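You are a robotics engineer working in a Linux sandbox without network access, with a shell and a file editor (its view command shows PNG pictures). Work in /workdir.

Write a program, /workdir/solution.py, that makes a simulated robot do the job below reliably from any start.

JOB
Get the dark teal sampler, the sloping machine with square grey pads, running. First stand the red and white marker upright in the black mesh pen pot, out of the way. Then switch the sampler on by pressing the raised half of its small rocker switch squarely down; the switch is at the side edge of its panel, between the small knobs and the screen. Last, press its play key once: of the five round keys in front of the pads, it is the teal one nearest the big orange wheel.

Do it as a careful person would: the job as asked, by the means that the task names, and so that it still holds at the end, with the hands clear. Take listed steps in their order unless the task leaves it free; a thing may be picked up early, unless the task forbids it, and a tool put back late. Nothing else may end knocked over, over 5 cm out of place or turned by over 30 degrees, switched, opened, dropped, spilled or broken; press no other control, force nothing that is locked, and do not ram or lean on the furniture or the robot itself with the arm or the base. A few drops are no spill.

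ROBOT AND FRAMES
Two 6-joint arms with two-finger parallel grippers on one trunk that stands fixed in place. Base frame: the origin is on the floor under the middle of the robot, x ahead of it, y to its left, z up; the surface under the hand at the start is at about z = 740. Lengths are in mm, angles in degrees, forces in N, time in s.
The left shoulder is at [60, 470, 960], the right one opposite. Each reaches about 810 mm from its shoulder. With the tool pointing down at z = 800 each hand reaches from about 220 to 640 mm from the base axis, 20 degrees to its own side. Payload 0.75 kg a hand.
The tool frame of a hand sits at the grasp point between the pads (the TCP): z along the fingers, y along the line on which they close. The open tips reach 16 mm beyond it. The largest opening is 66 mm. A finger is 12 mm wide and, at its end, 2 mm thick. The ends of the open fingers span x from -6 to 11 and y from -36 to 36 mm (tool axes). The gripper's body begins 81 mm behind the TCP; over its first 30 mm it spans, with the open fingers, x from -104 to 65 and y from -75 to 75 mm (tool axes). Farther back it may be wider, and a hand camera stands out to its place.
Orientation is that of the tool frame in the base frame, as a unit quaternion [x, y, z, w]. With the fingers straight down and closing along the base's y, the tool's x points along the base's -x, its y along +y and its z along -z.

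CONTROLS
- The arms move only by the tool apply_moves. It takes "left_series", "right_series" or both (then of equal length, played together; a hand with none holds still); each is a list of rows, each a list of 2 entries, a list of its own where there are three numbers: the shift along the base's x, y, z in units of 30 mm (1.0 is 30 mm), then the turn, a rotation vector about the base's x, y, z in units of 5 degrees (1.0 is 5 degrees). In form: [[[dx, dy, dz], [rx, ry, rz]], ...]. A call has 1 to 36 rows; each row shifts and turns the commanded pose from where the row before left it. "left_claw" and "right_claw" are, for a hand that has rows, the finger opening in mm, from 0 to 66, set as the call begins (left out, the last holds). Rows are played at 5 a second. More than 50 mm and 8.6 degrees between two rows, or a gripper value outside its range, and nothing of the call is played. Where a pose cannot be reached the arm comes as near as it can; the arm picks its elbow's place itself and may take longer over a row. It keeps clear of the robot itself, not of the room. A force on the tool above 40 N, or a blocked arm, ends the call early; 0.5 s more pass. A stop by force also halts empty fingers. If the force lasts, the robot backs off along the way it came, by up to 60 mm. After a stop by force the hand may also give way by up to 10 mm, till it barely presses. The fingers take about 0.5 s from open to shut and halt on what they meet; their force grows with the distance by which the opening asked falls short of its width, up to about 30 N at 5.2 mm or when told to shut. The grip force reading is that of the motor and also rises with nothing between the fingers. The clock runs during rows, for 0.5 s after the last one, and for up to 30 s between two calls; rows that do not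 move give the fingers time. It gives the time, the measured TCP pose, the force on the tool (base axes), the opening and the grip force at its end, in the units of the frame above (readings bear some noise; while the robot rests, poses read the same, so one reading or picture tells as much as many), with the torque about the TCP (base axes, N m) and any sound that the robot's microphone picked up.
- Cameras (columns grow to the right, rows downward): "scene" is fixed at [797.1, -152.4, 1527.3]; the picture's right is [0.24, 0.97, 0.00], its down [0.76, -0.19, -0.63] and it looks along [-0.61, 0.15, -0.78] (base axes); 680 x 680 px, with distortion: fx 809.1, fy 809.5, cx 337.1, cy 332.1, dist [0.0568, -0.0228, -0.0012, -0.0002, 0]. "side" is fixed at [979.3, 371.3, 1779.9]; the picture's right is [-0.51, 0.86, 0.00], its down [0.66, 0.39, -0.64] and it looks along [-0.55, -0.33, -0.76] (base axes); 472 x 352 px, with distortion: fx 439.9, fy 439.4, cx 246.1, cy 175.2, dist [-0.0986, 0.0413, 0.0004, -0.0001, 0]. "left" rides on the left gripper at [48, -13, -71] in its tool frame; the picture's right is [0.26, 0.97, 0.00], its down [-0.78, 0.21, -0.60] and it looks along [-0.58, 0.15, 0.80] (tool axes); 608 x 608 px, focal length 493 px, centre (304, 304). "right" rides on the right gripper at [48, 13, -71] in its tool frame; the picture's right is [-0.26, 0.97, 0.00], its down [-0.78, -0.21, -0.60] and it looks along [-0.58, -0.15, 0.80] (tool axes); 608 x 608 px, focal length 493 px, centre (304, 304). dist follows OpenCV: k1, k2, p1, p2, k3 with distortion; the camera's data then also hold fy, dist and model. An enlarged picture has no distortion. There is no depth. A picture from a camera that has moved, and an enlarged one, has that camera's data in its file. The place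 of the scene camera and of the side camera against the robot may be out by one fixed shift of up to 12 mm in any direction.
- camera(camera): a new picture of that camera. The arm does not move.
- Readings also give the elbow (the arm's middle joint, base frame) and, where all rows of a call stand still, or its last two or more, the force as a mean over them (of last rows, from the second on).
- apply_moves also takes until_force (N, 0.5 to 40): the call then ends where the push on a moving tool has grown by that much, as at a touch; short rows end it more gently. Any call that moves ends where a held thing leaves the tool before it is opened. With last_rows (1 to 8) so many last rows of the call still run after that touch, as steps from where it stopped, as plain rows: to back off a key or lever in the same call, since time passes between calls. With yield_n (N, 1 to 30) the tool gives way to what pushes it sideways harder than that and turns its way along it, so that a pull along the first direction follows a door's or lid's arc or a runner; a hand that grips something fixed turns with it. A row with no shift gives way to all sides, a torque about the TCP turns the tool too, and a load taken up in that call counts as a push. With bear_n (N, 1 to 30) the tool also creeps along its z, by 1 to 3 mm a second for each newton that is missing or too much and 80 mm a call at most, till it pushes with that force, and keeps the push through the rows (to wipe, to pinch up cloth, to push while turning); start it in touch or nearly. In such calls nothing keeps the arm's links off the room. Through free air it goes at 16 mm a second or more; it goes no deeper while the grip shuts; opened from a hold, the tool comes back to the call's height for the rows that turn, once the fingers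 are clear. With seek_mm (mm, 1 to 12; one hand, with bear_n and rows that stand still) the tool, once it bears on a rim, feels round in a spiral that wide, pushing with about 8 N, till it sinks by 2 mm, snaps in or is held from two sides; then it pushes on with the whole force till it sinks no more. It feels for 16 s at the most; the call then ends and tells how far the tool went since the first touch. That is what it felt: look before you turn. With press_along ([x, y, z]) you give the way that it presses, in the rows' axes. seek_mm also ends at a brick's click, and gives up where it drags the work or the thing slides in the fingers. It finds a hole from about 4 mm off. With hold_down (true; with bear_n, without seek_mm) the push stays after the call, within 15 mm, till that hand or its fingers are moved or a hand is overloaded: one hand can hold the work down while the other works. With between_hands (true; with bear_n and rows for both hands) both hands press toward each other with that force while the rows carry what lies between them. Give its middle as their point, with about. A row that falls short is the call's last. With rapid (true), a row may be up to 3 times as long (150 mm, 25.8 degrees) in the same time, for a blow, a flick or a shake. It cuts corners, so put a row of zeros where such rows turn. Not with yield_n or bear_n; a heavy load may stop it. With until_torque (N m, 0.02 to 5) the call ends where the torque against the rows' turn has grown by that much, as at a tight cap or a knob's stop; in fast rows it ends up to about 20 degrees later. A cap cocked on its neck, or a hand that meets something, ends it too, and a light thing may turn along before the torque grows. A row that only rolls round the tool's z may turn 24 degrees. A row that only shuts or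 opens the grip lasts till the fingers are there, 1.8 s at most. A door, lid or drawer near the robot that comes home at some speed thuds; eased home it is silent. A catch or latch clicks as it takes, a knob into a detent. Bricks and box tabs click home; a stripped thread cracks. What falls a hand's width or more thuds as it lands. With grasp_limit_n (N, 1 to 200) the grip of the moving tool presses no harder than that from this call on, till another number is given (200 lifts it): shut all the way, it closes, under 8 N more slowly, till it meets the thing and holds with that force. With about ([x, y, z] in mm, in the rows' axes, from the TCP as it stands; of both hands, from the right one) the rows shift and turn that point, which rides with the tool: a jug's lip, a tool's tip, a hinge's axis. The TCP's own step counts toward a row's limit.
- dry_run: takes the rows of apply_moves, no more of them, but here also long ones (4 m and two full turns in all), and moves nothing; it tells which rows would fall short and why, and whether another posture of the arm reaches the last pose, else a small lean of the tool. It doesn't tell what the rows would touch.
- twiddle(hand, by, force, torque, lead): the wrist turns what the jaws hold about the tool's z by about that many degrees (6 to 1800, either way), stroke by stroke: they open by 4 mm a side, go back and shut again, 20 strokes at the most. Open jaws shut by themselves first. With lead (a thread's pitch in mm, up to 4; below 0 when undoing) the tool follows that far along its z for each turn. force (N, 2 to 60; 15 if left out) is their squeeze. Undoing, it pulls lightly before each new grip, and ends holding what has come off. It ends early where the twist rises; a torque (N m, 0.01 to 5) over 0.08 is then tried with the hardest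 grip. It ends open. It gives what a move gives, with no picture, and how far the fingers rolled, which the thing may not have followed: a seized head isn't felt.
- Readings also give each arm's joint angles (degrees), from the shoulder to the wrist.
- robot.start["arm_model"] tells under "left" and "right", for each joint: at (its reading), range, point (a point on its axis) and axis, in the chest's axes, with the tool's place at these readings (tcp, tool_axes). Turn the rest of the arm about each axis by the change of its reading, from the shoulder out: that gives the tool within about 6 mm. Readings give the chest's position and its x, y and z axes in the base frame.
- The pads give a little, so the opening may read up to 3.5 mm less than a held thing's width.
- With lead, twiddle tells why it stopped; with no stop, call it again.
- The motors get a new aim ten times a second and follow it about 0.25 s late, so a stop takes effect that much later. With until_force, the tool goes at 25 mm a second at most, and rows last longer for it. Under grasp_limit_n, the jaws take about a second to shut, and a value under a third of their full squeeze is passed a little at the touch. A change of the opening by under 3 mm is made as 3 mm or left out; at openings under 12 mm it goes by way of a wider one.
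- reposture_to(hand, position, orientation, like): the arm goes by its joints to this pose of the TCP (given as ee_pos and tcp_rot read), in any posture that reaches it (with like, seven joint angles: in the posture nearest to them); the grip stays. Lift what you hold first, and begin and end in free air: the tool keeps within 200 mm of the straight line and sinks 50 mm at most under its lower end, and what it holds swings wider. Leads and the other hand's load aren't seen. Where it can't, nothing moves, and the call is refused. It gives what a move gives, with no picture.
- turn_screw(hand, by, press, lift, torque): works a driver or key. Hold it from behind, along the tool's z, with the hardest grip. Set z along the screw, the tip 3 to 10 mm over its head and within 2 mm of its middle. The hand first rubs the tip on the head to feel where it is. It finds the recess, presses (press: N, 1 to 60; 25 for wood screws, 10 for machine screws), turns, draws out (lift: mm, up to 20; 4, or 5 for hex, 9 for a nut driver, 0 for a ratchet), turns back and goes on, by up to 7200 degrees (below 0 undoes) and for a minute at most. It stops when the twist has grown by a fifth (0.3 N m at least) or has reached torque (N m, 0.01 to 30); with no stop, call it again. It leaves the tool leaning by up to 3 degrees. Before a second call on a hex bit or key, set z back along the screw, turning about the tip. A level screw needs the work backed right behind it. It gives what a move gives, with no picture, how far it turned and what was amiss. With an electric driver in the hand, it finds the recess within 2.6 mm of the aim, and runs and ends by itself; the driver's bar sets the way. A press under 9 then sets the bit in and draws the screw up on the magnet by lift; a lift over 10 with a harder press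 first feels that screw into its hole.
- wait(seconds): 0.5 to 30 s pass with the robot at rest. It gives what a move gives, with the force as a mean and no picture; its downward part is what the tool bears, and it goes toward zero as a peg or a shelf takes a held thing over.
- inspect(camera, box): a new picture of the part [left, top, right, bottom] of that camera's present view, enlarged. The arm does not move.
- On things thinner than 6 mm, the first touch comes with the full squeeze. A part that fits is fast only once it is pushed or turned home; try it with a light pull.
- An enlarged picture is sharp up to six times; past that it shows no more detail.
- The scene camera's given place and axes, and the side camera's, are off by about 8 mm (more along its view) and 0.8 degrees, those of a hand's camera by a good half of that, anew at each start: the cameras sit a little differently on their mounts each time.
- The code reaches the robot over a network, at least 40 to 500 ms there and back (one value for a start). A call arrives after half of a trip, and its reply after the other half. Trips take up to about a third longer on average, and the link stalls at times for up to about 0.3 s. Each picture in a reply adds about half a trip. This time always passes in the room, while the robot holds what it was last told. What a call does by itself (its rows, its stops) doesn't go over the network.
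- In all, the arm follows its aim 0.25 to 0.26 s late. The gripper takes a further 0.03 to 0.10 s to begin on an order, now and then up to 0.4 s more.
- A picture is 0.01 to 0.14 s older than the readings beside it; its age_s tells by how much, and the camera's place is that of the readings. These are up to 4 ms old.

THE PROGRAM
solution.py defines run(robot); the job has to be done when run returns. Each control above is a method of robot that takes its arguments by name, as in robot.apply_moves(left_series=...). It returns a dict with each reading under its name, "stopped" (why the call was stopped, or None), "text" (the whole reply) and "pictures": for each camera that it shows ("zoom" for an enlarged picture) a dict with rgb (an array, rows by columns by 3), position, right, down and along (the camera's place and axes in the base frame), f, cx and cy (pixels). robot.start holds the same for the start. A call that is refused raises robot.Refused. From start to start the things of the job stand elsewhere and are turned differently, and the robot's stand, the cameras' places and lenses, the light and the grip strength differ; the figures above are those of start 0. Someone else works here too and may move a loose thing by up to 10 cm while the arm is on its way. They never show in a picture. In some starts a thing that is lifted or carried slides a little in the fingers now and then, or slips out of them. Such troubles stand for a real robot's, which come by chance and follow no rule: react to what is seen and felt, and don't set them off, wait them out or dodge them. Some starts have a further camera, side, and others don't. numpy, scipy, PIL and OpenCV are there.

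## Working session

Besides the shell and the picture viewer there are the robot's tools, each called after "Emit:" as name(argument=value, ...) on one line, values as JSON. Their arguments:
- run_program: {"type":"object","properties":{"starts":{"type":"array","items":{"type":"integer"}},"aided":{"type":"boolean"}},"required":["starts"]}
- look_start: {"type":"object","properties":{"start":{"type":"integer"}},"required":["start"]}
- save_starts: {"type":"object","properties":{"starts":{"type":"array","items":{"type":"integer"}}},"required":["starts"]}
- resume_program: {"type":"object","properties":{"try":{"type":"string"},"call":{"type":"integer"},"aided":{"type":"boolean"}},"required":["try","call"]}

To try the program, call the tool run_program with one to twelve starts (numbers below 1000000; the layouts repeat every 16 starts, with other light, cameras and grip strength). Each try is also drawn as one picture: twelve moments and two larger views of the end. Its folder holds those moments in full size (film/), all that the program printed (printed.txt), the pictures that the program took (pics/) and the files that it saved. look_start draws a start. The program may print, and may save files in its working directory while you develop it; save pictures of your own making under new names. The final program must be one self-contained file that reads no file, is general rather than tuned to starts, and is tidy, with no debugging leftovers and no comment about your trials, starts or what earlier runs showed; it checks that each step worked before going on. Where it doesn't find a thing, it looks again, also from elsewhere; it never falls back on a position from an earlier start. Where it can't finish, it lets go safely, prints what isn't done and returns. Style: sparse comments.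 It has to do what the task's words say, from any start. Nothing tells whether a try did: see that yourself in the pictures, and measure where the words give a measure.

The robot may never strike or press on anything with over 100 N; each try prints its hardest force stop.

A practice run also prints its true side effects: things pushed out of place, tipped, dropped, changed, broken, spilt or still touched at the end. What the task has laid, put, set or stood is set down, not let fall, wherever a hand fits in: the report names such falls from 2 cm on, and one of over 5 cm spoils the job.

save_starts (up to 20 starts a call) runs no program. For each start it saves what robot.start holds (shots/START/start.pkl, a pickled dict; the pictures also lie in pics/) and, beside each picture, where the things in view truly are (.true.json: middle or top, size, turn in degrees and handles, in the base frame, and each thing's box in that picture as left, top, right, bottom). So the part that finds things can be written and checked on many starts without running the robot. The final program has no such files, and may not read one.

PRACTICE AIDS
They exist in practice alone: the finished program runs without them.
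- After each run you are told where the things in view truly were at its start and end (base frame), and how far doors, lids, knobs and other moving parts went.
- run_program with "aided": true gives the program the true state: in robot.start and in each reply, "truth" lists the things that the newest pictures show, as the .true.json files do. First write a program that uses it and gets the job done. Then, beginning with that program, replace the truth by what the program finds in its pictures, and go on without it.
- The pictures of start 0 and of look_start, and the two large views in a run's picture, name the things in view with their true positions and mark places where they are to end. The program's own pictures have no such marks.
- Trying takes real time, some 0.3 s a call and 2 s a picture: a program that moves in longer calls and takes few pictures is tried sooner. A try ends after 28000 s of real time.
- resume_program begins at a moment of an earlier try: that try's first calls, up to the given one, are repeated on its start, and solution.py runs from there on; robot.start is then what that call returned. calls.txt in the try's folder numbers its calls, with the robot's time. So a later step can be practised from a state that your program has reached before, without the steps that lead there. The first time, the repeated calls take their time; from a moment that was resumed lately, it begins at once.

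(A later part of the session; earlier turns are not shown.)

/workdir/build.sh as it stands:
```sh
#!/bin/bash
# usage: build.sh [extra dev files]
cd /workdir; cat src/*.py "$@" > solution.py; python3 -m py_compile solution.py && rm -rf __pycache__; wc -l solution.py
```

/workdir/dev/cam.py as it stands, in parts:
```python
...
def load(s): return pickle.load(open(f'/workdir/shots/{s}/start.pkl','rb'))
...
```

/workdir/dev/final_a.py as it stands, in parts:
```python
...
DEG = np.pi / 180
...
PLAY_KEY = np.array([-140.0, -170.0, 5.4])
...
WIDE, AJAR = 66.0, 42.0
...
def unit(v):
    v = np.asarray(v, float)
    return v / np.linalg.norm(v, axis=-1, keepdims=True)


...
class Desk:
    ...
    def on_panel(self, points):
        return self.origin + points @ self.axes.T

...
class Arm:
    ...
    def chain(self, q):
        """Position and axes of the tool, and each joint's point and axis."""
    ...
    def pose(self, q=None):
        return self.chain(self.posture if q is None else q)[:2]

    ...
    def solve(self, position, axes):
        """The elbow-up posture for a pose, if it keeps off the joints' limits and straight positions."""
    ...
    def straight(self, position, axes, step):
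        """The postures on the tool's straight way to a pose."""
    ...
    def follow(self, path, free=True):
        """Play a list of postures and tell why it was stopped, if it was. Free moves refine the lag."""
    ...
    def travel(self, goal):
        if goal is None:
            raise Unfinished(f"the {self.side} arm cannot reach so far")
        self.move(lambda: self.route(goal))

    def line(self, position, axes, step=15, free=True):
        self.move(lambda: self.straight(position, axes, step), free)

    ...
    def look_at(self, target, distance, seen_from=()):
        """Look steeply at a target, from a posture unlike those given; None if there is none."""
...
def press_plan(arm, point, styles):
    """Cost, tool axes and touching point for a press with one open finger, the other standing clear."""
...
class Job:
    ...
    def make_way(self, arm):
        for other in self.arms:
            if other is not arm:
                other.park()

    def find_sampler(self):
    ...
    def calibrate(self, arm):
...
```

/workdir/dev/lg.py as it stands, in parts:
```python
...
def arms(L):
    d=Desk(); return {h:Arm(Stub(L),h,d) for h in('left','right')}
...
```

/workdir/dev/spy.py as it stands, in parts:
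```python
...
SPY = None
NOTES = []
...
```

Emit:
run_program(starts=[106,1,7,9,0,4])

```text
start 106: the program ran to its end; ended at 1703 s after 888 calls; force stops 0; side effects: none; picture: runs/038_start106/film.png
truly, at the start (base frame, mm): marker pen middle [278.0, 63.0, 749.0], turned 19.0 degrees; pen pot top [235.0, 211.0, 744.0], turned 51.0 degrees; sampler power switch middle [568.0, -33.0, 822.0], turned to -12.0 degrees (shut -12.0, open 12.0); sampler play key middle [514.0, -246.0, 807.0], slid to -0.0 (shut 0.0, open 2.0); sampler tempo wheel middle [464.0, -100.0, 814.0], turned to 90.0 degrees (shut 0.0, open 270.0); sampler bar key middle [466.0, -146.0, 806.0], slid to -0.0 (shut 0.0, open 2.0); sampler step key middle [475.0, -166.0, 806.0], slid to -0.0 (shut 0.0, open 2.0); sampler loop key middle [490.0, -135.0, 808.0], slid to -0.0 (shut 0.0, open 2.0); sampler tap key middle [485.0, -185.0, 806.0], slid to -0.0 (shut 0.0, open 2.0); sampler song key middle [499.0, -155.0, 808.0], slid to -0.0 (shut 0.0, open 2.0); sampler undo key middle [494.0, -205.0, 806.0], slid to -0.0 (shut 0.0, open 2.0); sampler record gain knob middle [513.0, -58.0, 823.0], turned to 135.0 degrees (shut 0.0, open 270.0); sampler trim key middle [508.0, -175.0, 808.0], slid to -0.0 (shut 0.0, open 2.0); sampler volume knob middle [529.0, -92.0, 823.0], turned to 135.0 degrees (shut 0.0, open 270.0); sampler attack slider middle [538.0, -127.0, 820.0], slid to 8.0 (shut 0.0, open 50.0); sampler load key middle [517.0, -194.0, 808.0], slid to -0.0 (shut 0.0, open 2.0)
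truly, at the end (base frame, mm): marker pen middle [278.0, 63.0, 749.0], turned 19.0 degrees; pen pot top [235.0, 211.0, 744.0], turned 51.0 degrees; sampler power switch middle [568.0, -33.0, 822.0], turned to -12.0 degrees (shut -12.0, open 12.0); sampler play key middle [514.0, -246.0, 807.0], slid to -0.0 (shut 0.0, open 2.0); sampler stop key middle [531.0, -282.0, 807.0], slid to -0.0 (shut 0.0, open 2.0); sampler record key middle [548.0, -318.0, 807.0], slid to -0.0 (shut 0.0, open 2.0); sampler pad two middle [576.0, -261.0, 812.0], slid to -0.0 (shut 0.0, open 2.0); sampler pad one middle [559.0, -225.0, 812.0], slid to -0.0 (shut 0.0, open 2.0); sampler undo key middle [494.0, -205.0, 806.0], slid to -0.0 (shut 0.0, open 2.0); sampler load key middle [517.0, -194.0, 808.0], slid to -0.0 (shut 0.0, open 2.0); sampler pad three middle [593.0, -297.0, 812.0], slid to -0.0 (shut 0.0, open 2.0); sampler tap key middle [485.0, -185.0, 806.0], slid to -0.0 (shut 0.0, open 2.0); sampler trim key middle [508.0, -174.0, 808.0], slid to -0.0 (shut 0.0, open 2.0); sampler save key middle [565.0, -355.0, 807.0], slid to -0.0 (shut 0.0, open 2.0); sampler pad seven middle [616.0, -242.0, 817.0], slid to -0.0 (shut 0.0, open 2.0); sampler pad six middle [599.0, -206.0, 817.0], slid to -0.0 (shut 0.0, open 2.0)
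truly, parts that move: sampler power switch turns from -12 (shut) to 12 (open) degrees: -12 at the start, -12 to -12 on the way, -12 at the end; sampler play key slides from 0 (shut) to 2 (open) mm: -0 at the start, -0 to 2 on the way, -0 at the end; sampler tempo wheel turns from 0 (shut) to 270 (open) degrees: 90 at the start, 90 to 90 on the way, 90 at the end; sampler bar key slides from 0 (shut) to 2 (open) mm: -0 at the start, -0 to -0 on the way, -0 at the end; sampler step key slides from 0 (shut) to 2 (open) mm: -0 at the start, -0 to -0 on the way, -0 at the end; sampler loop key slides from 0 (shut) to 2 (open) mm: -0 at the start, -0 to -0 on the way, -0 at the end; sampler tap key slides from 0 (shut) to 2 (open) mm: -0 at the start, -0 to -0 on the way, -0 at the end; sampler song key slides from 0 (shut) to 2 (open) mm: -0 at the start, -0 to -0 on the way, -0 at the end
calls 5 pics 0 cpu 13

start 1: the program ran to its end; ended at 1658 s after 757 calls; force stops 0; side effects: none; picture: runs/038_start1/film.png
truly, at the start (base frame, mm): marker pen middle [346.0, 64.0, 749.0], turned 50.0 degrees; pen pot top [265.0, 255.0, 744.0], turned 27.0 degrees; sampler power switch middle [618.0, 17.0, 822.0], turned to -12.0 degrees (shut -12.0, open 12.0); sampler play key middle [564.0, -196.0, 807.0], slid to -0.0 (shut 0.0, open 2.0); pen pot middle [265.0, 255.0, 789.0], turned 27.0 degrees; sampler tempo wheel middle [514.0, -50.0, 814.0], turned to 90.0 degrees (shut 0.0, open 270.0); sampler bar key middle [516.0, -96.0, 806.0], slid to -0.0 (shut 0.0, open 2.0); sampler step key middle [525.0, -116.0, 806.0], slid to -0.0 (shut 0.0, open 2.0); sampler tap key middle [535.0, -136.0, 806.0], slid to -0.0 (shut 0.0, open 2.0);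 sampler loop key middle [539.0, -85.0, 808.0], slid to -0.0 (shut 0.0, open 2.0); sampler undo key middle [544.0, -156.0, 806.0], slid to -0.0 (shut 0.0, open 2.0); sampler song key middle [549.0, -105.0, 808.0], slid to -0.0 (shut 0.0, open 2.0); sampler trim key middle [558.0, -125.0, 808.0], slid to -0.0 (shut 0.0, open 2.0); sampler load key middle [567.0, -145.0, 808.0], slid to -0.0 (shut 0.0, open 2.0); sampler record gain knob middle [563.0, -9.0, 823.0], turned to 135.0 degrees (shut 0.0, open 270.0); sampler volume knob middle [579.0, -42.0, 823.0], turned to 135.0 degrees (shut 0.0, open 270.0)
truly, at the end (base frame, mm): marker pen middle [346.0, 64.0, 749.0], turned 50.0 degrees; pen pot top [265.0, 255.0, 744.0], turned 27.0 degrees; sampler power switch middle [618.0, 17.0, 822.0], turned to -12.0 degrees (shut -12.0, open 12.0); sampler play key middle [564.0, -196.0, 807.0], slid to -0.0 (shut 0.0, open 2.0); sampler undo key middle [544.0, -155.0, 806.0], slid to -0.0 (shut 0.0, open 2.0); sampler load key middle [567.0, -145.0, 808.0], slid to -0.0 (shut 0.0, open 2.0); sampler tap key middle [535.0, -135.0, 806.0], slid to -0.0 (shut 0.0, open 2.0); sampler trim key middle [558.0, -125.0, 808.0], slid to -0.0 (shut 0.0, open 2.0); sampler step key middle [525.0, -116.0, 806.0], slid to -0.0 (shut 0.0, open 2.0); sampler pad one middle [609.0, -175.0, 812.0], slid to -0.0 (shut 0.0, open 2.0); sampler song key middle [549.0, -105.0, 808.0], slid to -0.0 (shut 0.0, open 2.0); sampler stop key middle [581.0, -232.0, 807.0], slid to -0.0 (shut 0.0, open 2.0); sampler bar key middle [516.0, -96.0, 806.0], slid to -0.0 (shut 0.0, open 2.0); sampler decay slider middle [595.0, -102.0, 819.0], slid to 3.7 (shut 0.0, open 50.0); sampler loop key middle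 [540.0, -85.0, 808.0], slid to -0.0 (shut 0.0, open 2.0); sampler pad two middle [626.0, -211.0, 812.0], slid to -0.0 (shut 0.0, open 2.0)
truly, parts that move: sampler power switch turns from -12 (shut) to 12 (open) degrees: -12 at the start, -12 to -12 on the way, -12 at the end; sampler play key slides from 0 (shut) to 2 (open) mm: -0 at the start, -0 to 2 on the way, -0 at the end; sampler tempo wheel turns from 0 (shut) to 270 (open) degrees: 90 at the start, 90 to 90 on the way, 90 at the end; sampler bar key slides from 0 (shut) to 2 (open) mm: -0 at the start, -0 to -0 on the way, -0 at the end; sampler step key slides from 0 (shut) to 2 (open) mm: -0 at the start, -0 to -0 on the way, -0 at the end; sampler tap key slides from 0 (shut) to 2 (open) mm: -0 at the start, -0 to -0 on the way, -0 at the end; sampler loop key slides from 0 (shut) to 2 (open) mm: -0 at the start, -0 to -0 on the way, -0 at the end; sampler undo key slides from 0 (shut) to 2 (open) mm: -0 at the start, -0 to -0 on the way, -0 at the end
Traceback (most recent call last):
  File "solution.py", line 1426, in run
    _run(SPY)
    ~~~~^^^^^
  File "solution.py", line 1300, in run
    arm.poise(touch0, axes, n)
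    ~~~~~~~~~^^^^^^^^^^^^^^^^^
  File "solution.py", line 719, in poise
    raise Unfinished(f"the {self.side} hand does not get into place")
<run_path>.Unfinished: the right hand does not get into place

calls 25 pics 1 cpu 11

start 7: the program ran to its end; ended at 1884 s after 891 calls; force stops 4, the hardest at 40 N; side effects: none; picture: runs/038_start7/film.png
truly, at the start (base frame, mm): marker pen middle [354.0, 106.0, 749.0], turned 163.0 degrees; sampler power switch middle [618.0, -33.0, 822.0], turned to -12.0 degrees (shut -12.0, open 12.0); sampler play key middle [564.0, -246.0, 807.0], slid to -0.0 (shut 0.0, open 2.0); sampler tempo wheel middle [514.0, -100.0, 814.0], turned to 90.0 degrees (shut 0.0, open 270.0); sampler bar key middle [516.0, -146.0, 806.0], slid to -0.0 (shut 0.0, open 2.0); sampler step key middle [525.0, -166.0, 806.0], slid to -0.0 (shut 0.0, open 2.0); sampler tap key middle [535.0, -186.0, 806.0], slid to -0.0 (shut 0.0, open 2.0); sampler loop key middle [539.0, -135.0, 808.0], slid to -0.0 (shut 0.0, open 2.0); sampler song key middle [549.0, -155.0, 808.0], slid to -0.0 (shut 0.0, open 2.0); sampler undo key middle [544.0, -206.0, 806.0], slid to -0.0 (shut 0.0, open 2.0); sampler trim key middle [558.0, -175.0, 808.0], slid to -0.0 (shut 0.0, open 2.0); sampler load key middle [567.0, -195.0, 808.0], slid to -0.0 (shut 0.0, open 2.0); sampler record gain knob middle [563.0, -59.0, 823.0], turned to 135.0 degrees (shut 0.0, open 270.0); pen pot middle [246.0, 290.0, 789.0], turned 100.0 degrees; sampler volume knob middle [579.0, -92.0, 823.0], turned to 135.0 degrees (shut 0.0, open 270.0); sampler attack slider middle [588.0, -127.0, 820.0], slid to 8.0 (shut 0.0, open 50.0)
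truly, at the end (base frame, mm): marker pen middle [354.0, 106.0, 749.0], turned 163.0 degrees; sampler power switch middle [617.0, -34.0, 822.0], turned to -12.0 degrees (shut -12.0, open 12.0); sampler play key middle [563.0, -246.0, 807.0], slid to -0.0 (shut 0.0, open 2.0); sampler undo key middle [543.0, -206.0, 806.0], slid to -0.0 (shut 0.0, open 2.0); sampler load key middle [567.0, -195.0, 808.0], slid to -0.0 (shut 0.0, open 2.0); sampler tap key middle [534.0, -186.0, 806.0], slid to -0.0 (shut 0.0, open 2.0); sampler trim key middle [557.0, -175.0, 808.0], slid to -0.0 (shut 0.0, open 2.0); sampler pad one middle [608.0, -225.0, 812.0], slid to -0.0 (shut 0.0, open 2.0); sampler step key middle [525.0, -166.0, 806.0], slid to -0.0 (shut 0.0, open 2.0); sampler stop key middle [580.0, -282.0, 807.0], slid to -0.0 (shut 0.0, open 2.0); sampler song key middle [548.0, -155.0, 808.0], slid to -0.0 (shut 0.0, open 2.0); sampler decay slider middle [594.0, -152.0, 819.0], slid to 3.7 (shut 0.0, open 50.0); sampler bar key middle [515.0, -146.0, 806.0], slid to -0.0 (shut 0.0, open 2.0); sampler pad two middle [625.0, -261.0, 812.0], slid to -0.0 (shut 0.0, open 2.0); sampler loop key middle [539.0, -135.0, 808.0], slid to -0.0 (shut 0.0, open 2.0); sampler filter slider middle [629.0, -165.0, 822.0], slid to 29.7 (shut 0.0, open 50.0)
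truly, parts that move: sampler power switch turns from -12 (shut) to 12 (open) degrees: -12 at the start, -12 to -12 on the way, -12 at the end; sampler play key slides from 0 (shut) to 2 (open) mm: -0 at the start, -0 to 2 on the way, -0 at the end; sampler tempo wheel turns from 0 (shut) to 270 (open) degrees: 90 at the start, 90 to 90 on the way, 90 at the end; sampler bar key slides from 0 (shut) to 2 (open) mm: -0 at the start, -0 to -0 on the way, -0 at the end; sampler step key slides from 0 (shut) to 2 (open) mm: -0 at the start, -0 to -0 on the way, -0 at the end; sampler tap key slides from 0 (shut) to 2 (open) mm: -0 at the start, -0 to -0 on the way, -0 at the end; sampler loop key slides from 0 (shut) to 2 (open) mm: -0 at the start, -0 to -0 on the way, -0 at the end; sampler song key slides from 0 (shut) to 2 (open) mm: -0 at the start, -0 to -0 on the way, -0 at the end
stop: stopped in row 2 (right hand): the force on the tool passed its limit  elbow 92
stop: stopped in row 2 (right hand): the force on the tool passed its limit  elbow 94
calls 2 pics 0 cpu 13

start 9: the program ran to its end; ended at 1998 s after 916 calls; force stops 0; side effects: none; picture: runs/038_start9/film.png
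truly, at the start (base frame, mm): marker pen middle [253.0, 185.0, 749.0], turned -110.0 degrees; pen pot top [368.0, 230.0, 744.0], turned -116.0 degrees; sampler power switch middle [618.0, 67.0, 822.0], turned to -12.0 degrees (shut -12.0, open 12.0); sampler play key middle [564.0, -146.0, 807.0], slid to -0.0 (shut 0.0, open 2.0); pen pot middle [368.0, 230.0, 789.0], turned -116.0 degrees; sampler bar key middle [516.0, -46.0, 806.0], slid to -0.0 (shut 0.0, open 2.0); sampler step key middle [525.0, -66.0, 806.0], slid to -0.0 (shut 0.0, open 2.0); sampler tap key middle [535.0, -85.0, 806.0], slid to -0.0 (shut 0.0, open 2.0); drinking glass middle [516.0, 286.0, 799.0], turned -90.0 degrees; sampler tempo wheel middle [514.0, 0.0, 814.0], turned to 90.0 degrees (shut 0.0, open 270.0); sampler undo key middle [544.0, -105.0, 806.0], slid to -0.0 (shut 0.0, open 2.0); sampler loop key middle [540.0, -35.0, 808.0], slid to -0.0 (shut 0.0, open 2.0); sampler song key middle [549.0, -55.0, 808.0], slid to -0.0 (shut 0.0, open 2.0); sampler trim key middle [558.0, -75.0, 808.0], slid to -0.0 (shut 0.0, open 2.0); sampler load key middle [567.0, -94.0, 808.0], slid to -0.0 (shut 0.0, open 2.0); computer mouse scroll wheel middle [392.0, 421.0, 767.0], turned to -0.0 degrees (shut 0.0, open 360.0)
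truly, at the end (base frame, mm): marker pen middle [253.0, 185.0, 749.0], turned -110.0 degrees; pen pot top [368.0, 230.0, 744.0], turned -116.0 degrees; sampler power switch middle [618.0, 67.0, 822.0], turned to -12.0 degrees (shut -12.0, open 12.0); sampler play key middle [564.0, -146.0, 807.0], slid to -0.0 (shut 0.0, open 2.0); sampler stop key middle [581.0, -182.0, 807.0], slid to -0.0 (shut 0.0, open 2.0); sampler pad two middle [626.0, -161.0, 812.0], slid to -0.0 (shut 0.0, open 2.0); sampler pad one middle [609.0, -125.0, 812.0], slid to -0.0 (shut 0.0, open 2.0); sampler record key middle [598.0, -218.0, 807.0], slid to -0.0 (shut 0.0, open 2.0); sampler undo key middle [544.0, -105.0, 806.0], slid to -0.0 (shut 0.0, open 2.0); sampler load key middle [567.0, -94.0, 808.0], slid to -0.0 (shut 0.0, open 2.0); sampler pad three middle [643.0, -197.0, 812.0], slid to -0.0 (shut 0.0, open 2.0); sampler tap key middle [535.0, -85.0, 806.0], slid to -0.0 (shut 0.0, open 2.0); sampler trim key middle [558.0, -74.0, 808.0], slid to -0.0 (shut 0.0, open 2.0); sampler save key middle [614.0, -255.0, 807.0], slid to -0.0 (shut 0.0, open 2.0); sampler pad seven middle [666.0, -142.0, 817.0], slid to -0.0 (shut 0.0, open 2.0); sampler pad six middle [649.0, -106.0, 817.0], slid to -0.0 (shut 0.0, open 2.0)
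truly, parts that move: sampler power switch turns from -12 (shut) to 12 (open) degrees: -12 at the start, -12 to -12 on the way, -12 at the end; sampler play key slides from 0 (shut) to 2 (open) mm: -0 at the start, -0 to 2 on the way, -0 at the end; sampler bar key slides from 0 (shut) to 2 (open) mm: -0 at the start, -0 to -0 on the way, -0 at the end; sampler step key slides from 0 (shut) to 2 (open) mm: -0 at the start, -0 to -0 on the way, -0 at the end; sampler tap key slides from 0 (shut) to 2 (open) mm: -0 at the start, -0 to -0 on the way, -0 at the end; sampler tempo wheel turns from 0 (shut) to 270 (open) degrees: 90 at the start, 90 to 90 on the way, 90 at the end; sampler undo key slides from 0 (shut) to 2 (open) mm: -0 at the start, -0 to -0 on the way, -0 at the end; sampler loop key slides from 0 (shut) to 2 (open) mm: -0 at the start, -0 to -0 on the way, -0 at the end
calls 2 pics 0 cpu 12

start 0: the program ran to its end; ended at 1794 s after 912 calls; force stops 0; side effects: none; picture: runs/038_start0/film.png
truly, at the start (base frame, mm): marker pen middle [245.0, 64.0, 749.0], turned -83.0 degrees; pen pot top [332.0, 196.0, 744.0], turned 130.0 degrees; sampler power switch middle [568.0, 17.0, 822.0], turned to -12.0 degrees (shut -12.0, open 12.0); sampler play key middle [514.0, -196.0, 807.0], slid to -0.0 (shut 0.0, open 2.0); sampler tempo wheel middle [464.0, -50.0, 814.0], turned to 90.0 degrees (shut 0.0, open 270.0); pen pot middle [332.0, 196.0, 789.0], turned 130.0 degrees; sampler bar key middle [466.0, -96.0, 806.0], slid to -0.0 (shut 0.0, open 2.0); sampler step key middle [475.0, -116.0, 806.0], slid to -0.0 (shut 0.0, open 2.0); sampler tap key middle [485.0, -135.0, 806.0], slid to -0.0 (shut 0.0, open 2.0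); sampler loop key middle [490.0, -85.0, 808.0], slid to -0.0 (shut 0.0, open 2.0); sampler song key middle [499.0, -105.0, 808.0], slid to -0.0 (shut 0.0, open 2.0); sampler undo key middle [494.0, -155.0, 806.0], slid to -0.0 (shut 0.0, open 2.0); sampler trim key middle [508.0, -125.0, 808.0], slid to -0.0 (shut 0.0, open 2.0); sampler load key middle [517.0, -144.0, 808.0], slid to -0.0 (shut 0.0, open 2.0); sampler record gain knob middle [513.0, -8.0, 823.0], turned to 135.0 degrees (shut 0.0, open 270.0); sampler volume knob middle [529.0, -42.0, 823.0], turned to 135.0 degrees (shut 0.0, open 270.0)
truly, at the end (base frame, mm): marker pen middle [245.0, 64.0, 749.0], turned -83.0 degrees; pen pot top [332.0, 196.0, 744.0], turned 130.0 degrees; sampler power switch middle [568.0, 17.0, 822.0], turned to -12.0 degrees (shut -12.0, open 12.0); sampler play key middle [514.0, -196.0, 807.0], slid to -0.0 (shut 0.0, open 2.0); sampler undo key middle [494.0, -155.0, 806.0], slid to -0.0 (shut 0.0, open 2.0); sampler load key middle [517.0, -144.0, 808.0], slid to -0.0 (shut 0.0, open 2.0); sampler tap key middle [485.0, -135.0, 806.0], slid to -0.0 (shut 0.0, open 2.0); sampler trim key middle [508.0, -124.0, 808.0], slid to -0.0 (shut 0.0, open 2.0); sampler step key middle [475.0, -115.0, 806.0], slid to -0.0 (shut 0.0, open 2.0); sampler pad one middle [559.0, -175.0, 812.0], slid to -0.0 (shut 0.0, open 2.0); sampler stop key middle [531.0, -232.0, 807.0], slid to -0.0 (shut 0.0, open 2.0); sampler song key middle [499.0, -104.0, 808.0], slid to -0.0 (shut 0.0, open 2.0); sampler bar key middle [466.0, -95.0, 806.0], slid to -0.0 (shut 0.0, open 2.0); sampler decay slider middle [545.0, -102.0, 819.0], slid to 3.7 (shut 0.0, open 50.0); sampler pad two middle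 [576.0, -211.0, 812.0], slid to -0.0 (shut 0.0, open 2.0); sampler loop key middle [490.0, -85.0, 808.0], slid to -0.0 (shut 0.0, open 2.0)
truly, parts that move: sampler power switch turns from -12 (shut) to 12 (open) degrees: -12 at the start, -12 to -12 on the way, -12 at the end; sampler play key slides from 0 (shut) to 2 (open) mm: -0 at the start, -0 to 2 on the way, -0 at the end; sampler tempo wheel turns from 0 (shut) to 270 (open) degrees: 90 at the start, 90 to 90 on the way, 90 at the end; sampler bar key slides from 0 (shut) to 2 (open) mm: -0 at the start, -0 to -0 on the way, -0 at the end; sampler step key slides from 0 (shut) to 2 (open) mm: -0 at the start, -0 to -0 on the way, -0 at the end; sampler tap key slides from 0 (shut) to 2 (open) mm: -0 at the start, -0 to -0 on the way, -0 at the end; sampler loop key slides from 0 (shut) to 2 (open) mm: -0 at the start, -0 to -0 on the way, -0 at the end; sampler song key slides from 0 (shut) to 2 (open) mm: -0 at the start, -0 to -0 on the way, -0 at the end
calls 2 pics 0 cpu 12

start 4: the program ran to its end; ended at 1656 s after 948 calls; force stops 3, the hardest at 48 N; side effects: none; picture: runs/038_start4/film.png
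truly, at the start (base frame, mm): marker pen middle [288.0, -66.0, 749.0], turned 31.0 degrees; sampler power switch middle [484.0, -389.0, 822.0], turned to -12.0 degrees (shut -12.0, open 12.0); sampler play key middle [296.0, -502.0, 807.0], slid to -0.0 (shut 0.0, open 2.0); looper track four key middle [577.0, -573.0, 993.0], slid to -0.0 (shut 0.0, open 2.0); sampler decay slider middle [384.0, -457.0, 819.0], slid to 4.0 (shut 0.0, open 50.0); sampler attack slider middle [397.0, -434.0, 820.0], slid to 8.0 (shut 0.0, open 50.0); sampler filter slider middle [400.0, -491.0, 822.0], slid to 30.0 (shut 0.0, open 50.0); sampler volume knob middle [415.0, -404.0, 823.0], turned to 135.0 degrees (shut 0.0, open 270.0); sampler tune knob middle [462.0, -421.0, 828.0], turned to 135.0 degrees (shut 0.0, open 270.0); looper track three key middle [640.0, -503.0, 993.0], slid to -0.0 (shut 0.0, open 2.0); sampler song key middle [349.0, -427.0, 808.0], slid to -0.0 (shut 0.0, open 2.0); sampler trim key middle [342.0, -447.0, 808.0], slid to -0.0 (shut 0.0, open 2.0); sampler record gain knob middle [428.0, -369.0, 823.0], turned to 135.0 degrees (shut 0.0, open 270.0); sampler loop key middle [357.0, -406.0, 808.0], slid to -0.0 (shut 0.0, open 2.0); sampler load key middle [334.0, -468.0, 808.0], slid to -0.0 (shut 0.0, open 2.0); sampler decay reset key middle [456.0, -484.0, 820.0], slid to -0.0 (shut 0.0, open 2.0)
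truly, at the end (base frame, mm): marker pen middle [288.0, -66.0, 749.0], turned 31.0 degrees; pen pot top [512.0, -55.0, 744.0], turned 41.0 degrees; sampler power switch middle [482.0, -389.0, 822.0], turned to -12.0 degrees (shut -12.0, open 12.0); sampler play key middle [294.0, -502.0, 807.0], slid to -0.0 (shut 0.0, open 2.0); sampler undo key middle [309.0, -460.0, 806.0], slid to -0.0 (shut 0.0, open 2.0); sampler stop key middle [281.0, -540.0, 807.0], slid to -0.0 (shut 0.0, open 2.0); sampler tap key middle [316.0, -439.0, 806.0], slid to -0.0 (shut 0.0, open 2.0); sampler load key middle [333.0, -469.0, 808.0], slid to -0.0 (shut 0.0, open 2.0); sampler pad one middle [341.0, -519.0, 812.0], slid to -0.0 (shut 0.0, open 2.0); sampler trim key middle [340.0, -448.0, 808.0], slid to -0.0 (shut 0.0, open 2.0); sampler step key middle [323.0, -418.0, 806.0], slid to -0.0 (shut 0.0, open 2.0); sampler pad two middle [328.0, -557.0, 812.0], slid to -0.0 (shut 0.0, open 2.0); sampler record key middle [267.0, -578.0, 807.0], slid to -0.0 (shut 0.0, open 2.0); sampler song key middle [348.0, -427.0, 808.0], slid to -0.0 (shut 0.0, open 2.0); sampler bar key middle [331.0, -398.0, 806.0], slid to -0.0 (shut 0.0, open 2.0); sampler decay slider middle [382.0, -458.0, 819.0], slid to 3.7 (shut 0.0, open 50.0)
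truly, parts that move: sampler power switch turns from -12 (shut) to 12 (open) degrees: -12 at the start, -12 to -12 on the way, -12 at the end; sampler play key slides from 0 (shut) to 2 (open) mm: -0 at the start, -0 to 2 on the way, -0 at the end; looper track four key slides from 0 (shut) to 2 (open) mm: -0 at the start, -0 to -0 on the way, -0 at the end; sampler decay slider slides from 0 (shut) to 50 (open) mm: 4 at the start, 3.7 to 4 on the way, 3.7 at the end; sampler attack slider slides from 0 (shut) to 50 (open) mm: 8 at the start, 7.8 to 8 on the way, 7.8 at the end; sampler filter slider slides from 0 (shut) to 50 (open) mm: 30 at the start, 29.7 to 30 on the way, 29.7 at the end; sampler volume knob turns from 0 (shut) to 270 (open) degrees: 135 at the start, 135 to 135 on the way, 135 at the end; sampler tune knob turns from 0 (shut) to 270 (open) degrees: 135 at the start, 135 to 135 on the way, 135 at the end
stop: stopped in row 14 (right hand): the force on the tool passed its limit elbow 146
calls 2 pics 0 cpu 14
```

```bash
cd /workdir && cat > dev/kb.py <<'E'
import sys,json,glob,collections,numpy as np
np.set_printoptions(suppress=True,precision=1,linewidth=200)
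R=[dict(r,run=f.split('/')[-2]) for p in sys.argv[1:] for f in sorted(glob.glob(f'/workdir/runs/{p}*/res.json')) for r in json.load(open(f))]
def table(rows,cols,ev,ok=lambda r:True):
    C=sorted({str(r[cols]) for r in R})
    print(' '*18,*[c.ljust(13) for c in C],'all')
    for k in sorted({str(r[rows]) for r in R})+['all']:
        o=[]
        for c in C+['all']:
            S=[r for r in R if k in('all',str(r[rows])) and c in('all',str(r[cols])) and ok(r)]
            o.append(('%d/%d'%(sum(map(ev,S)),len(S))).ljust(13))
        print(k.ljust(18),*o)
if __name__=='__main__':
    print('DOWN doubles'); table('run','down',lambda r:r['d']>1,lambda r:r['d']>0)
    print('UP extra'); table('run','up',lambda r:r['u']>0,lambda r:r['d']>0)
    print('no click',sum(r['d']==0 for r in R),'stops',sum(r['st'] for r in R),sum(r['st2'] for r in R),len(R))
    for run in sorted({r['run'] for r in R}):
        S=[r for r in R if r['run']==run]
        print(run,'slide',np.mean([np.subtract(r['low'],r['off']) for r in S],0),'sd',np.std([np.subtract(r['low'],r['off']) for r in S],0),'low',np.mean([r['low'] for r in S],0),'F',np.mean([r['F'] for r in S],0),'dq',np.mean([r['dq'] for r in S],0),'noclick',sum(r['d']==0 for r in S))
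E
python3 dev/kb.py 038
```

```text
DOWN doubles
                   [1, 5]        all
038_start0         4/192         4/192        
038_start1         10/152        10/152       
038_start106       4/178         4/178        
038_start4         7/189         7/189        
038_start7         9/193         9/193        
038_start9         17/190        17/190       
all                51/1094       51/1094      
UP extra
                   ['line', 6]   ['se', 100]   ['se', 6]     ['sh', 100]   ['sh', 36]    ['shw', 100]  all
038_start0         6/40          0/49          2/28          0/22          1/29          5/24          14/192       
038_start1         0/29          1/23          2/26          1/19          5/28          15/27         24/152       
038_start106       1/29          0/34          1/27          1/38          3/26          1/24          7/178        
038_start4         0/29          0/34          0/35          0/28          2/36          0/27          2/189        
038_start7         0/25          0/34          2/24          1/45          5/36          10/29         18/193       
038_start9         4/34          9/30          12/35         3/34          12/30         19/27         59/190       
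all                11/186        10/204        19/175        6/186         28/185        50/158        124/1094     
no click 14 stops 0 2 1108
038_start0 slide [ 0.7  0.1 -9.5] sd [1.1 0.4 1.1] low [ 0.9 -0.2 -1.4] F [-10.   -5.5   8.9] dq [-0.   1.3 -0.1  1.4 -0.9 -1.7] noclick 0
038_start1 slide [ 1.2 -0.3 -9.6] sd [1.4 0.8 1.2] low [ 1.4 -0.2 -1.4] F [-12.7  -6.2   8. ] dq [-0.   1.3 -0.2  1.1 -1.  -1.1] noclick 1
038_start106 slide [ 0.9  0.  -9.6] sd [1.7 0.8 1.4] low [ 1.1  0.5 -1.3] F [-7.8 -4.3  9. ] dq [-0.   1.4 -0.1 -1.6 -0.9  2. ] noclick 4
038_start4 slide [  0.4  -0.3 -10.1] sd [1.  0.8 1.1] low [ 0.7 -0.5 -1.8] F [-4.  -2.8 21.4] dq [-0.1  2.3  0.3  1.3 -2.2 -2.2] noclick 2
038_start7 slide [ 0.9 -0.1 -9.4] sd [1.1 1.1 1.2] low [ 1.1 -0.  -1. ] F [-12.8  -5.2   8.8] dq [ 0.   1.2 -0.1  1.1 -0.9 -1.2] noclick 0
038_start9 slide [ 1.5 -0.3 -9.3] sd [1.4 0.8 1.4] low [ 1.5 -0.3 -1.6] F [-11.6  -8.6   7.6] dq [-0.   1.2 -0.2 -1.4 -0.9  1.5] noclick 7
```

```bash
cd /workdir && cat > dev/kc.py <<'E'
from kb import *
S=[r for r in R if r['d']>0]
feat={'low_x':lambda r:r['low'][0],'low_y':lambda r:r['low'][1],'low_z':lambda r:r['low'][2],'radius':lambda r:np.hypot(*r['low'][:2]),
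'slide_x':lambda r:r['low'][0]-r['off'][0],'slide_y':lambda r:r['low'][1]-r['off'][1],'slide':lambda r:np.hypot(r['low'][0]-r['off'][0],r['low'][1]-r['off'][1]),
'off_x':lambda r:r['off'][0],'off_y':lambda r:r['off'][1],'off_z':lambda r:r['off'][2],'Fz':lambda r:r['F'][2],'Fx':lambda r:r['F'][0],'Fy':lambda r:r['F'][1],'rep':lambda r:r['rep'],
'lead1':lambda r:r['lead'][1],'lead2':lambda r:r['lead'][2],'lead4':lambda r:r['lead'][4],'dq2':lambda r:r['dq'][2],'dq0':lambda r:r['dq'][0],'band1':lambda r:r['lag'][1][1],'band2':lambda r:r['lag'][2][1],'band4':lambda r:r['lag'][4][1],
'end_x':lambda r:r['end'][0]-r['low'][0],'end_z':lambda r:r['end'][2]}
runs=sorted({r['run'] for r in S})
for k,f in feat.items():
    v=np.array([f(r) for r in S],float)
    w=v.copy()
    for run in runs:
        m=np.array([r['run']==run for r in S]); w[m]-=np.median(v[m])
    o=np.argsort(w); parts=np.array_split(o,6)
    print(k.ljust(8),np.round([w[p].mean() for p in parts],2),'down',[sum(S[i]['d']>1 for i in p) for p in parts],'up',[sum(S[i]['u']>0 for i in p) for p in parts])
print(collections.Counter((r['d'],r['u']) for r in S))
print('first of block',[(r['d'],r['u']) for r in S if r['rep']==0])
print('no click',[(r['run'][4:],np.round(r['low'],1).tolist()) for r in R if r['d']==0])
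E
cd dev && python3 kc.py 038
```

```text
low_x    [-2.9 -1.4 -0.4  0.5  1.6  3.4] down [0, 4, 7, 12, 10, 18] up [22, 17, 16, 20, 24, 25]
low_y    [-2.3 -1.1 -0.4  0.4  1.1  2.5] down [9, 13, 9, 5, 6, 9] up [18, 18, 19, 20, 30, 19]
low_z    [-0.3 -0.1 -0.   0.1  0.1  0.5] down [5, 2, 8, 9, 12, 15] up [16, 12, 26, 20, 23, 27]
radius   [-1.5 -0.9 -0.3  0.3  1.1  2.7] down [4, 5, 8, 7, 12, 15] up [19, 19, 18, 24, 16, 28]
slide_x  [-1.7 -0.9 -0.3  0.3  1.   2.1] down [1, 4, 9, 8, 11, 18] up [27, 16, 18, 19, 15, 29]
slide_y  [-1.  -0.4 -0.1  0.1  0.4  1.3] down [8, 7, 3, 5, 12, 16] up [24, 14, 18, 20, 23, 25]
slide    [-1.  -0.5 -0.2  0.2  0.8  1.8] down [4, 5, 2, 8, 13, 19] up [27, 17, 18, 17, 14, 31]
off_x    [-2.3 -1.1 -0.3  0.3  1.   2.3] down [7, 5, 3, 9, 13, 14] up [20, 17, 17, 22, 17, 31]
off_y    [-1.9 -0.9 -0.3  0.3  1.   2. ] down [11, 14, 7, 3, 10, 6] up [18, 16, 26, 20, 21, 23]
off_z    [-1.9 -0.8 -0.2  0.3  0.8  1.9] down [12, 8, 4, 6, 9, 12] up [11, 19, 26, 21, 22, 25]
Fz       [-3.8 -1.1 -0.3  0.4  1.3  3.8] down [12, 12, 15, 7, 2, 3] up [15, 32, 23, 22, 18, 14]
Fx       [-4.2 -2.2 -0.7  0.9  2.8  6. ] down [4, 7, 6, 7, 16, 11] up [14, 26, 25, 20, 29, 10]
Fy       [-2.6 -1.1 -0.3  0.4  1.4  3.3] down [6, 7, 5, 9, 8, 16] up [22, 22, 24, 20, 20, 16]
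rep      [-8.3 -4.8 -1.5  1.7  5.   8.4] down [4, 10, 10, 10, 5, 12] up [20, 23, 16, 21, 25, 19]
lead1    [-1.1 -0.4 -0.1  0.1  0.4  1.7] down [8, 9, 9, 5, 8, 12] up [22, 25, 10, 18, 19, 30]
lead2    [-2.7 -0.8 -0.2  0.2  0.8  2.7] down [14, 9, 5, 5, 11, 7] up [28, 23, 17, 14, 18, 24]
lead4    [-2.  -0.5 -0.1  0.1  0.4  1.4] down [6, 8, 10, 6, 7, 14] up [27, 25, 12, 14, 17, 29]
dq2      [-0.4 -0.2 -0.1  0.1  0.1  0.3] down [19, 9, 8, 5, 9, 1] up [35, 13, 25, 21, 15, 15]
dq0      [-0.2 -0.1 -0.   0.   0.1  0.2] down [9, 5, 6, 10, 11, 10] up [27, 15, 19, 20, 32, 11]
band1    [-0.6 -0.1 -0.   0.   0.1  0.4] down [11, 11, 10, 5, 6, 8] up [33, 24, 19, 9, 19, 20]
band2    [-0.1 -0.1 -0.   0.   0.1  0.2] down [8, 6, 7, 5, 13, 12] up [16, 20, 17, 33, 18, 20]
band4    [-0.1 -0.  -0.   0.   0.1  0.2] down [7, 6, 10, 8, 11, 9] up [6, 21, 20, 20, 22, 35]
end_x    [-9.8 -4.2 -1.5  3.4 10.5 19.1] down [9, 14, 8, 5, 10, 5] up [20, 14, 8, 15, 27, 40]
end_z    [-12.4  -5.9  -1.5   1.    3.1   7.6] down [13, 7, 10, 7, 3, 11] up [25, 11, 20, 10, 23, 35]
Counter({(1, 0): 925, (1, 1): 106, (2, 0): 42, (1, 2): 11, (2, 1): 5, (3, 0): 3, (3, 1): 1, (1, 3): 1})
first of block [(1, 0), (1, 0), (1, 0), (1, 0), (1, 0), (1, 0), (1, 2), (1, 0), (1, 1), (1, 0), (1, 0), (1, 0), (1, 0), (1, 0), (1, 0), (1, 0), (1, 0), (1, 0), (1, 0), (1, 0), (1, 0), (1, 0), (1, 0), (1, 0), (1, 0), (1, 0), (1, 1), (1, 0), (1, 0), (1, 0), (1, 0), (1, 0), (1, 0), (1, 0), (1, 0), (1, 0), (1, 0), (1, 1), (1, 0), (1, 0), (1, 0), (1, 0), (1, 0), (1, 1), (1, 0), (1, 0), (1, 0), (1, 0), (1, 0), (1, 0), (1, 0), (1, 0), (1, 0), (1, 0), (1, 0), (1, 0), (1, 2)]
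no click [('start1', [3.9, -0.7, 0.2]), ('start106', [5.4, -0.5, 0.7]), ('start106', [0.3, -0.5, 0.1]), ('start106', [4.6, -1.7, 0.2]), ('start106', [1.8, -0.3, 0.3]), ('start4', [-2.1, -0.9, 0.2]), ('start4', [1.7, -1.2, 0.2]), ('start9', [5.2, -0.4, -0.1]), ('start9', [3.7, 3.4, -0.4]), ('start9', [3.2, 3.1, -0.4]), ('start9', [2.3, 0.4, -0.5]), ('start9', [3.3, -2.8, -0.7]), ('start9', [8.6, -2.9, 1.4]), ('start9', [3.3, 1.0, -0.6])]
```

```bash
cd /workdir && cat > dev/k4.py <<'E'


def run(robot):
    import json
    job = Job(robot)
    job.find_sampler()
    arm = job.arms[1]
    job.make_way(arm); job.calibrate(arm)
    desk = job.desk; n = desk.axes[:, 2]; target = desk.on_panel(PLAY_KEY)
    rng = np.random.default_rng(int(abs(robot.start['left_ee_pos'][0]) * 10))
    res = []
    arm.claw = WIDE
    def pick(x): return x[rng.integers(len(x))]
    for block in range(BLOCKS):
        style = STYLES[block % len(STYLES)]
        cost, axes, tip = press_plan(arm, PLAY_KEY, [(0, *style)])
        if axes is None: continue
        touch0 = target - axes @ tip
        f = unit(axes[:, 2] - n * (axes[:, 2] @ n)); s = np.cross(n, f) * np.sign(tip[1]); B = np.c_[f, s, n]
        arm.look_at(target + rng.normal(size=3) * 40, 300)
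        arm.travel(arm.solve(touch0 + 50 * n, axes))
        for rep in range(REPS):
            touch = touch0 + desk.axes @ np.r_[rng.normal(size=2) * 0.7, rng.normal() * 0.5]
            af, as_, dv, depth, bf, bs, uv = map(pick, (AF, AS, DV, DEPTH, BF, BS, UV))
            way = -n + af * f + as_ * s
            try:
                for h in (33, 19, 8): arm.line(touch - h * way, axes, free=h < 30)
            except Unfinished: break
            at, turned = arm.pose(); above = (at - touch) @ n
            if above < 3.5 or np.linalg.norm(at + above * way - touch0) > 3.5: continue
            arm.clicks = 0; q0 = arm.posture
            st = arm.follow(arm.straight(at + (above + depth) * way, turned, dv * np.linalg.norm(way)), free=False)
            d, F = arm.clicks, SPY.last['right_force']; arm.clicks = 0
            p, R, P, S = arm.chain(arm.posture); low = (p + R @ tip - target) @ B; q1 = arm.posture; lead = arm.aim - arm.read
            if st:
                arm.line(touch + 40 * n, axes, free=False); continue
            out = n + bf * f + bs * s
            base = at + ((at - p) @ n) * way
            arm.line(base + 18 * out, turned, uv * np.linalg.norm(out), free=False)
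            u = arm.clicks; arm.clicks = 0
            p2, R2 = arm.pose()
            res.append(dict(style=style, af=af, as_=as_, dv=dv, depth=depth, bf=bf, bs=bs, uv=uv, d=d, u=u, F=(F @ B).tolist(), low=low.tolist(), st=bool(st), st2=False, rep=rep,
                            off=((at + turned @ tip - target) @ B).tolist(), end=((p2 + R2 @ tip - target) @ B).tolist(), f=(f @ desk.axes).tolist(),
                            dq=((q1 - q0) / DEG).tolist(), lead=(lead / DEG).tolist(), lag=(arm.lag / DEG).tolist()))
            del SPY.log[1:]; del NOTES[:]
        arm.line(touch0 + 50 * n, axes, free=False)
        json.dump(res, open('res.json', 'w'))


STYLES = [(25, 21)]
AF, AS, DV, DEPTH = [0, -0.2, -0.4, -0.7], [-0.2, 0, 0.2], [1, 1, 1.6], [4.5, 6.5]
BF, BS, UV = [0, -0.3, -0.6, -1.0], [-0.3, 0, 0.3], [3, 6, 10]
BLOCKS, REPS = 10, 20
E
./build.sh dev/k4.py dev/spy.py
```

```text
1416 solution.py
```

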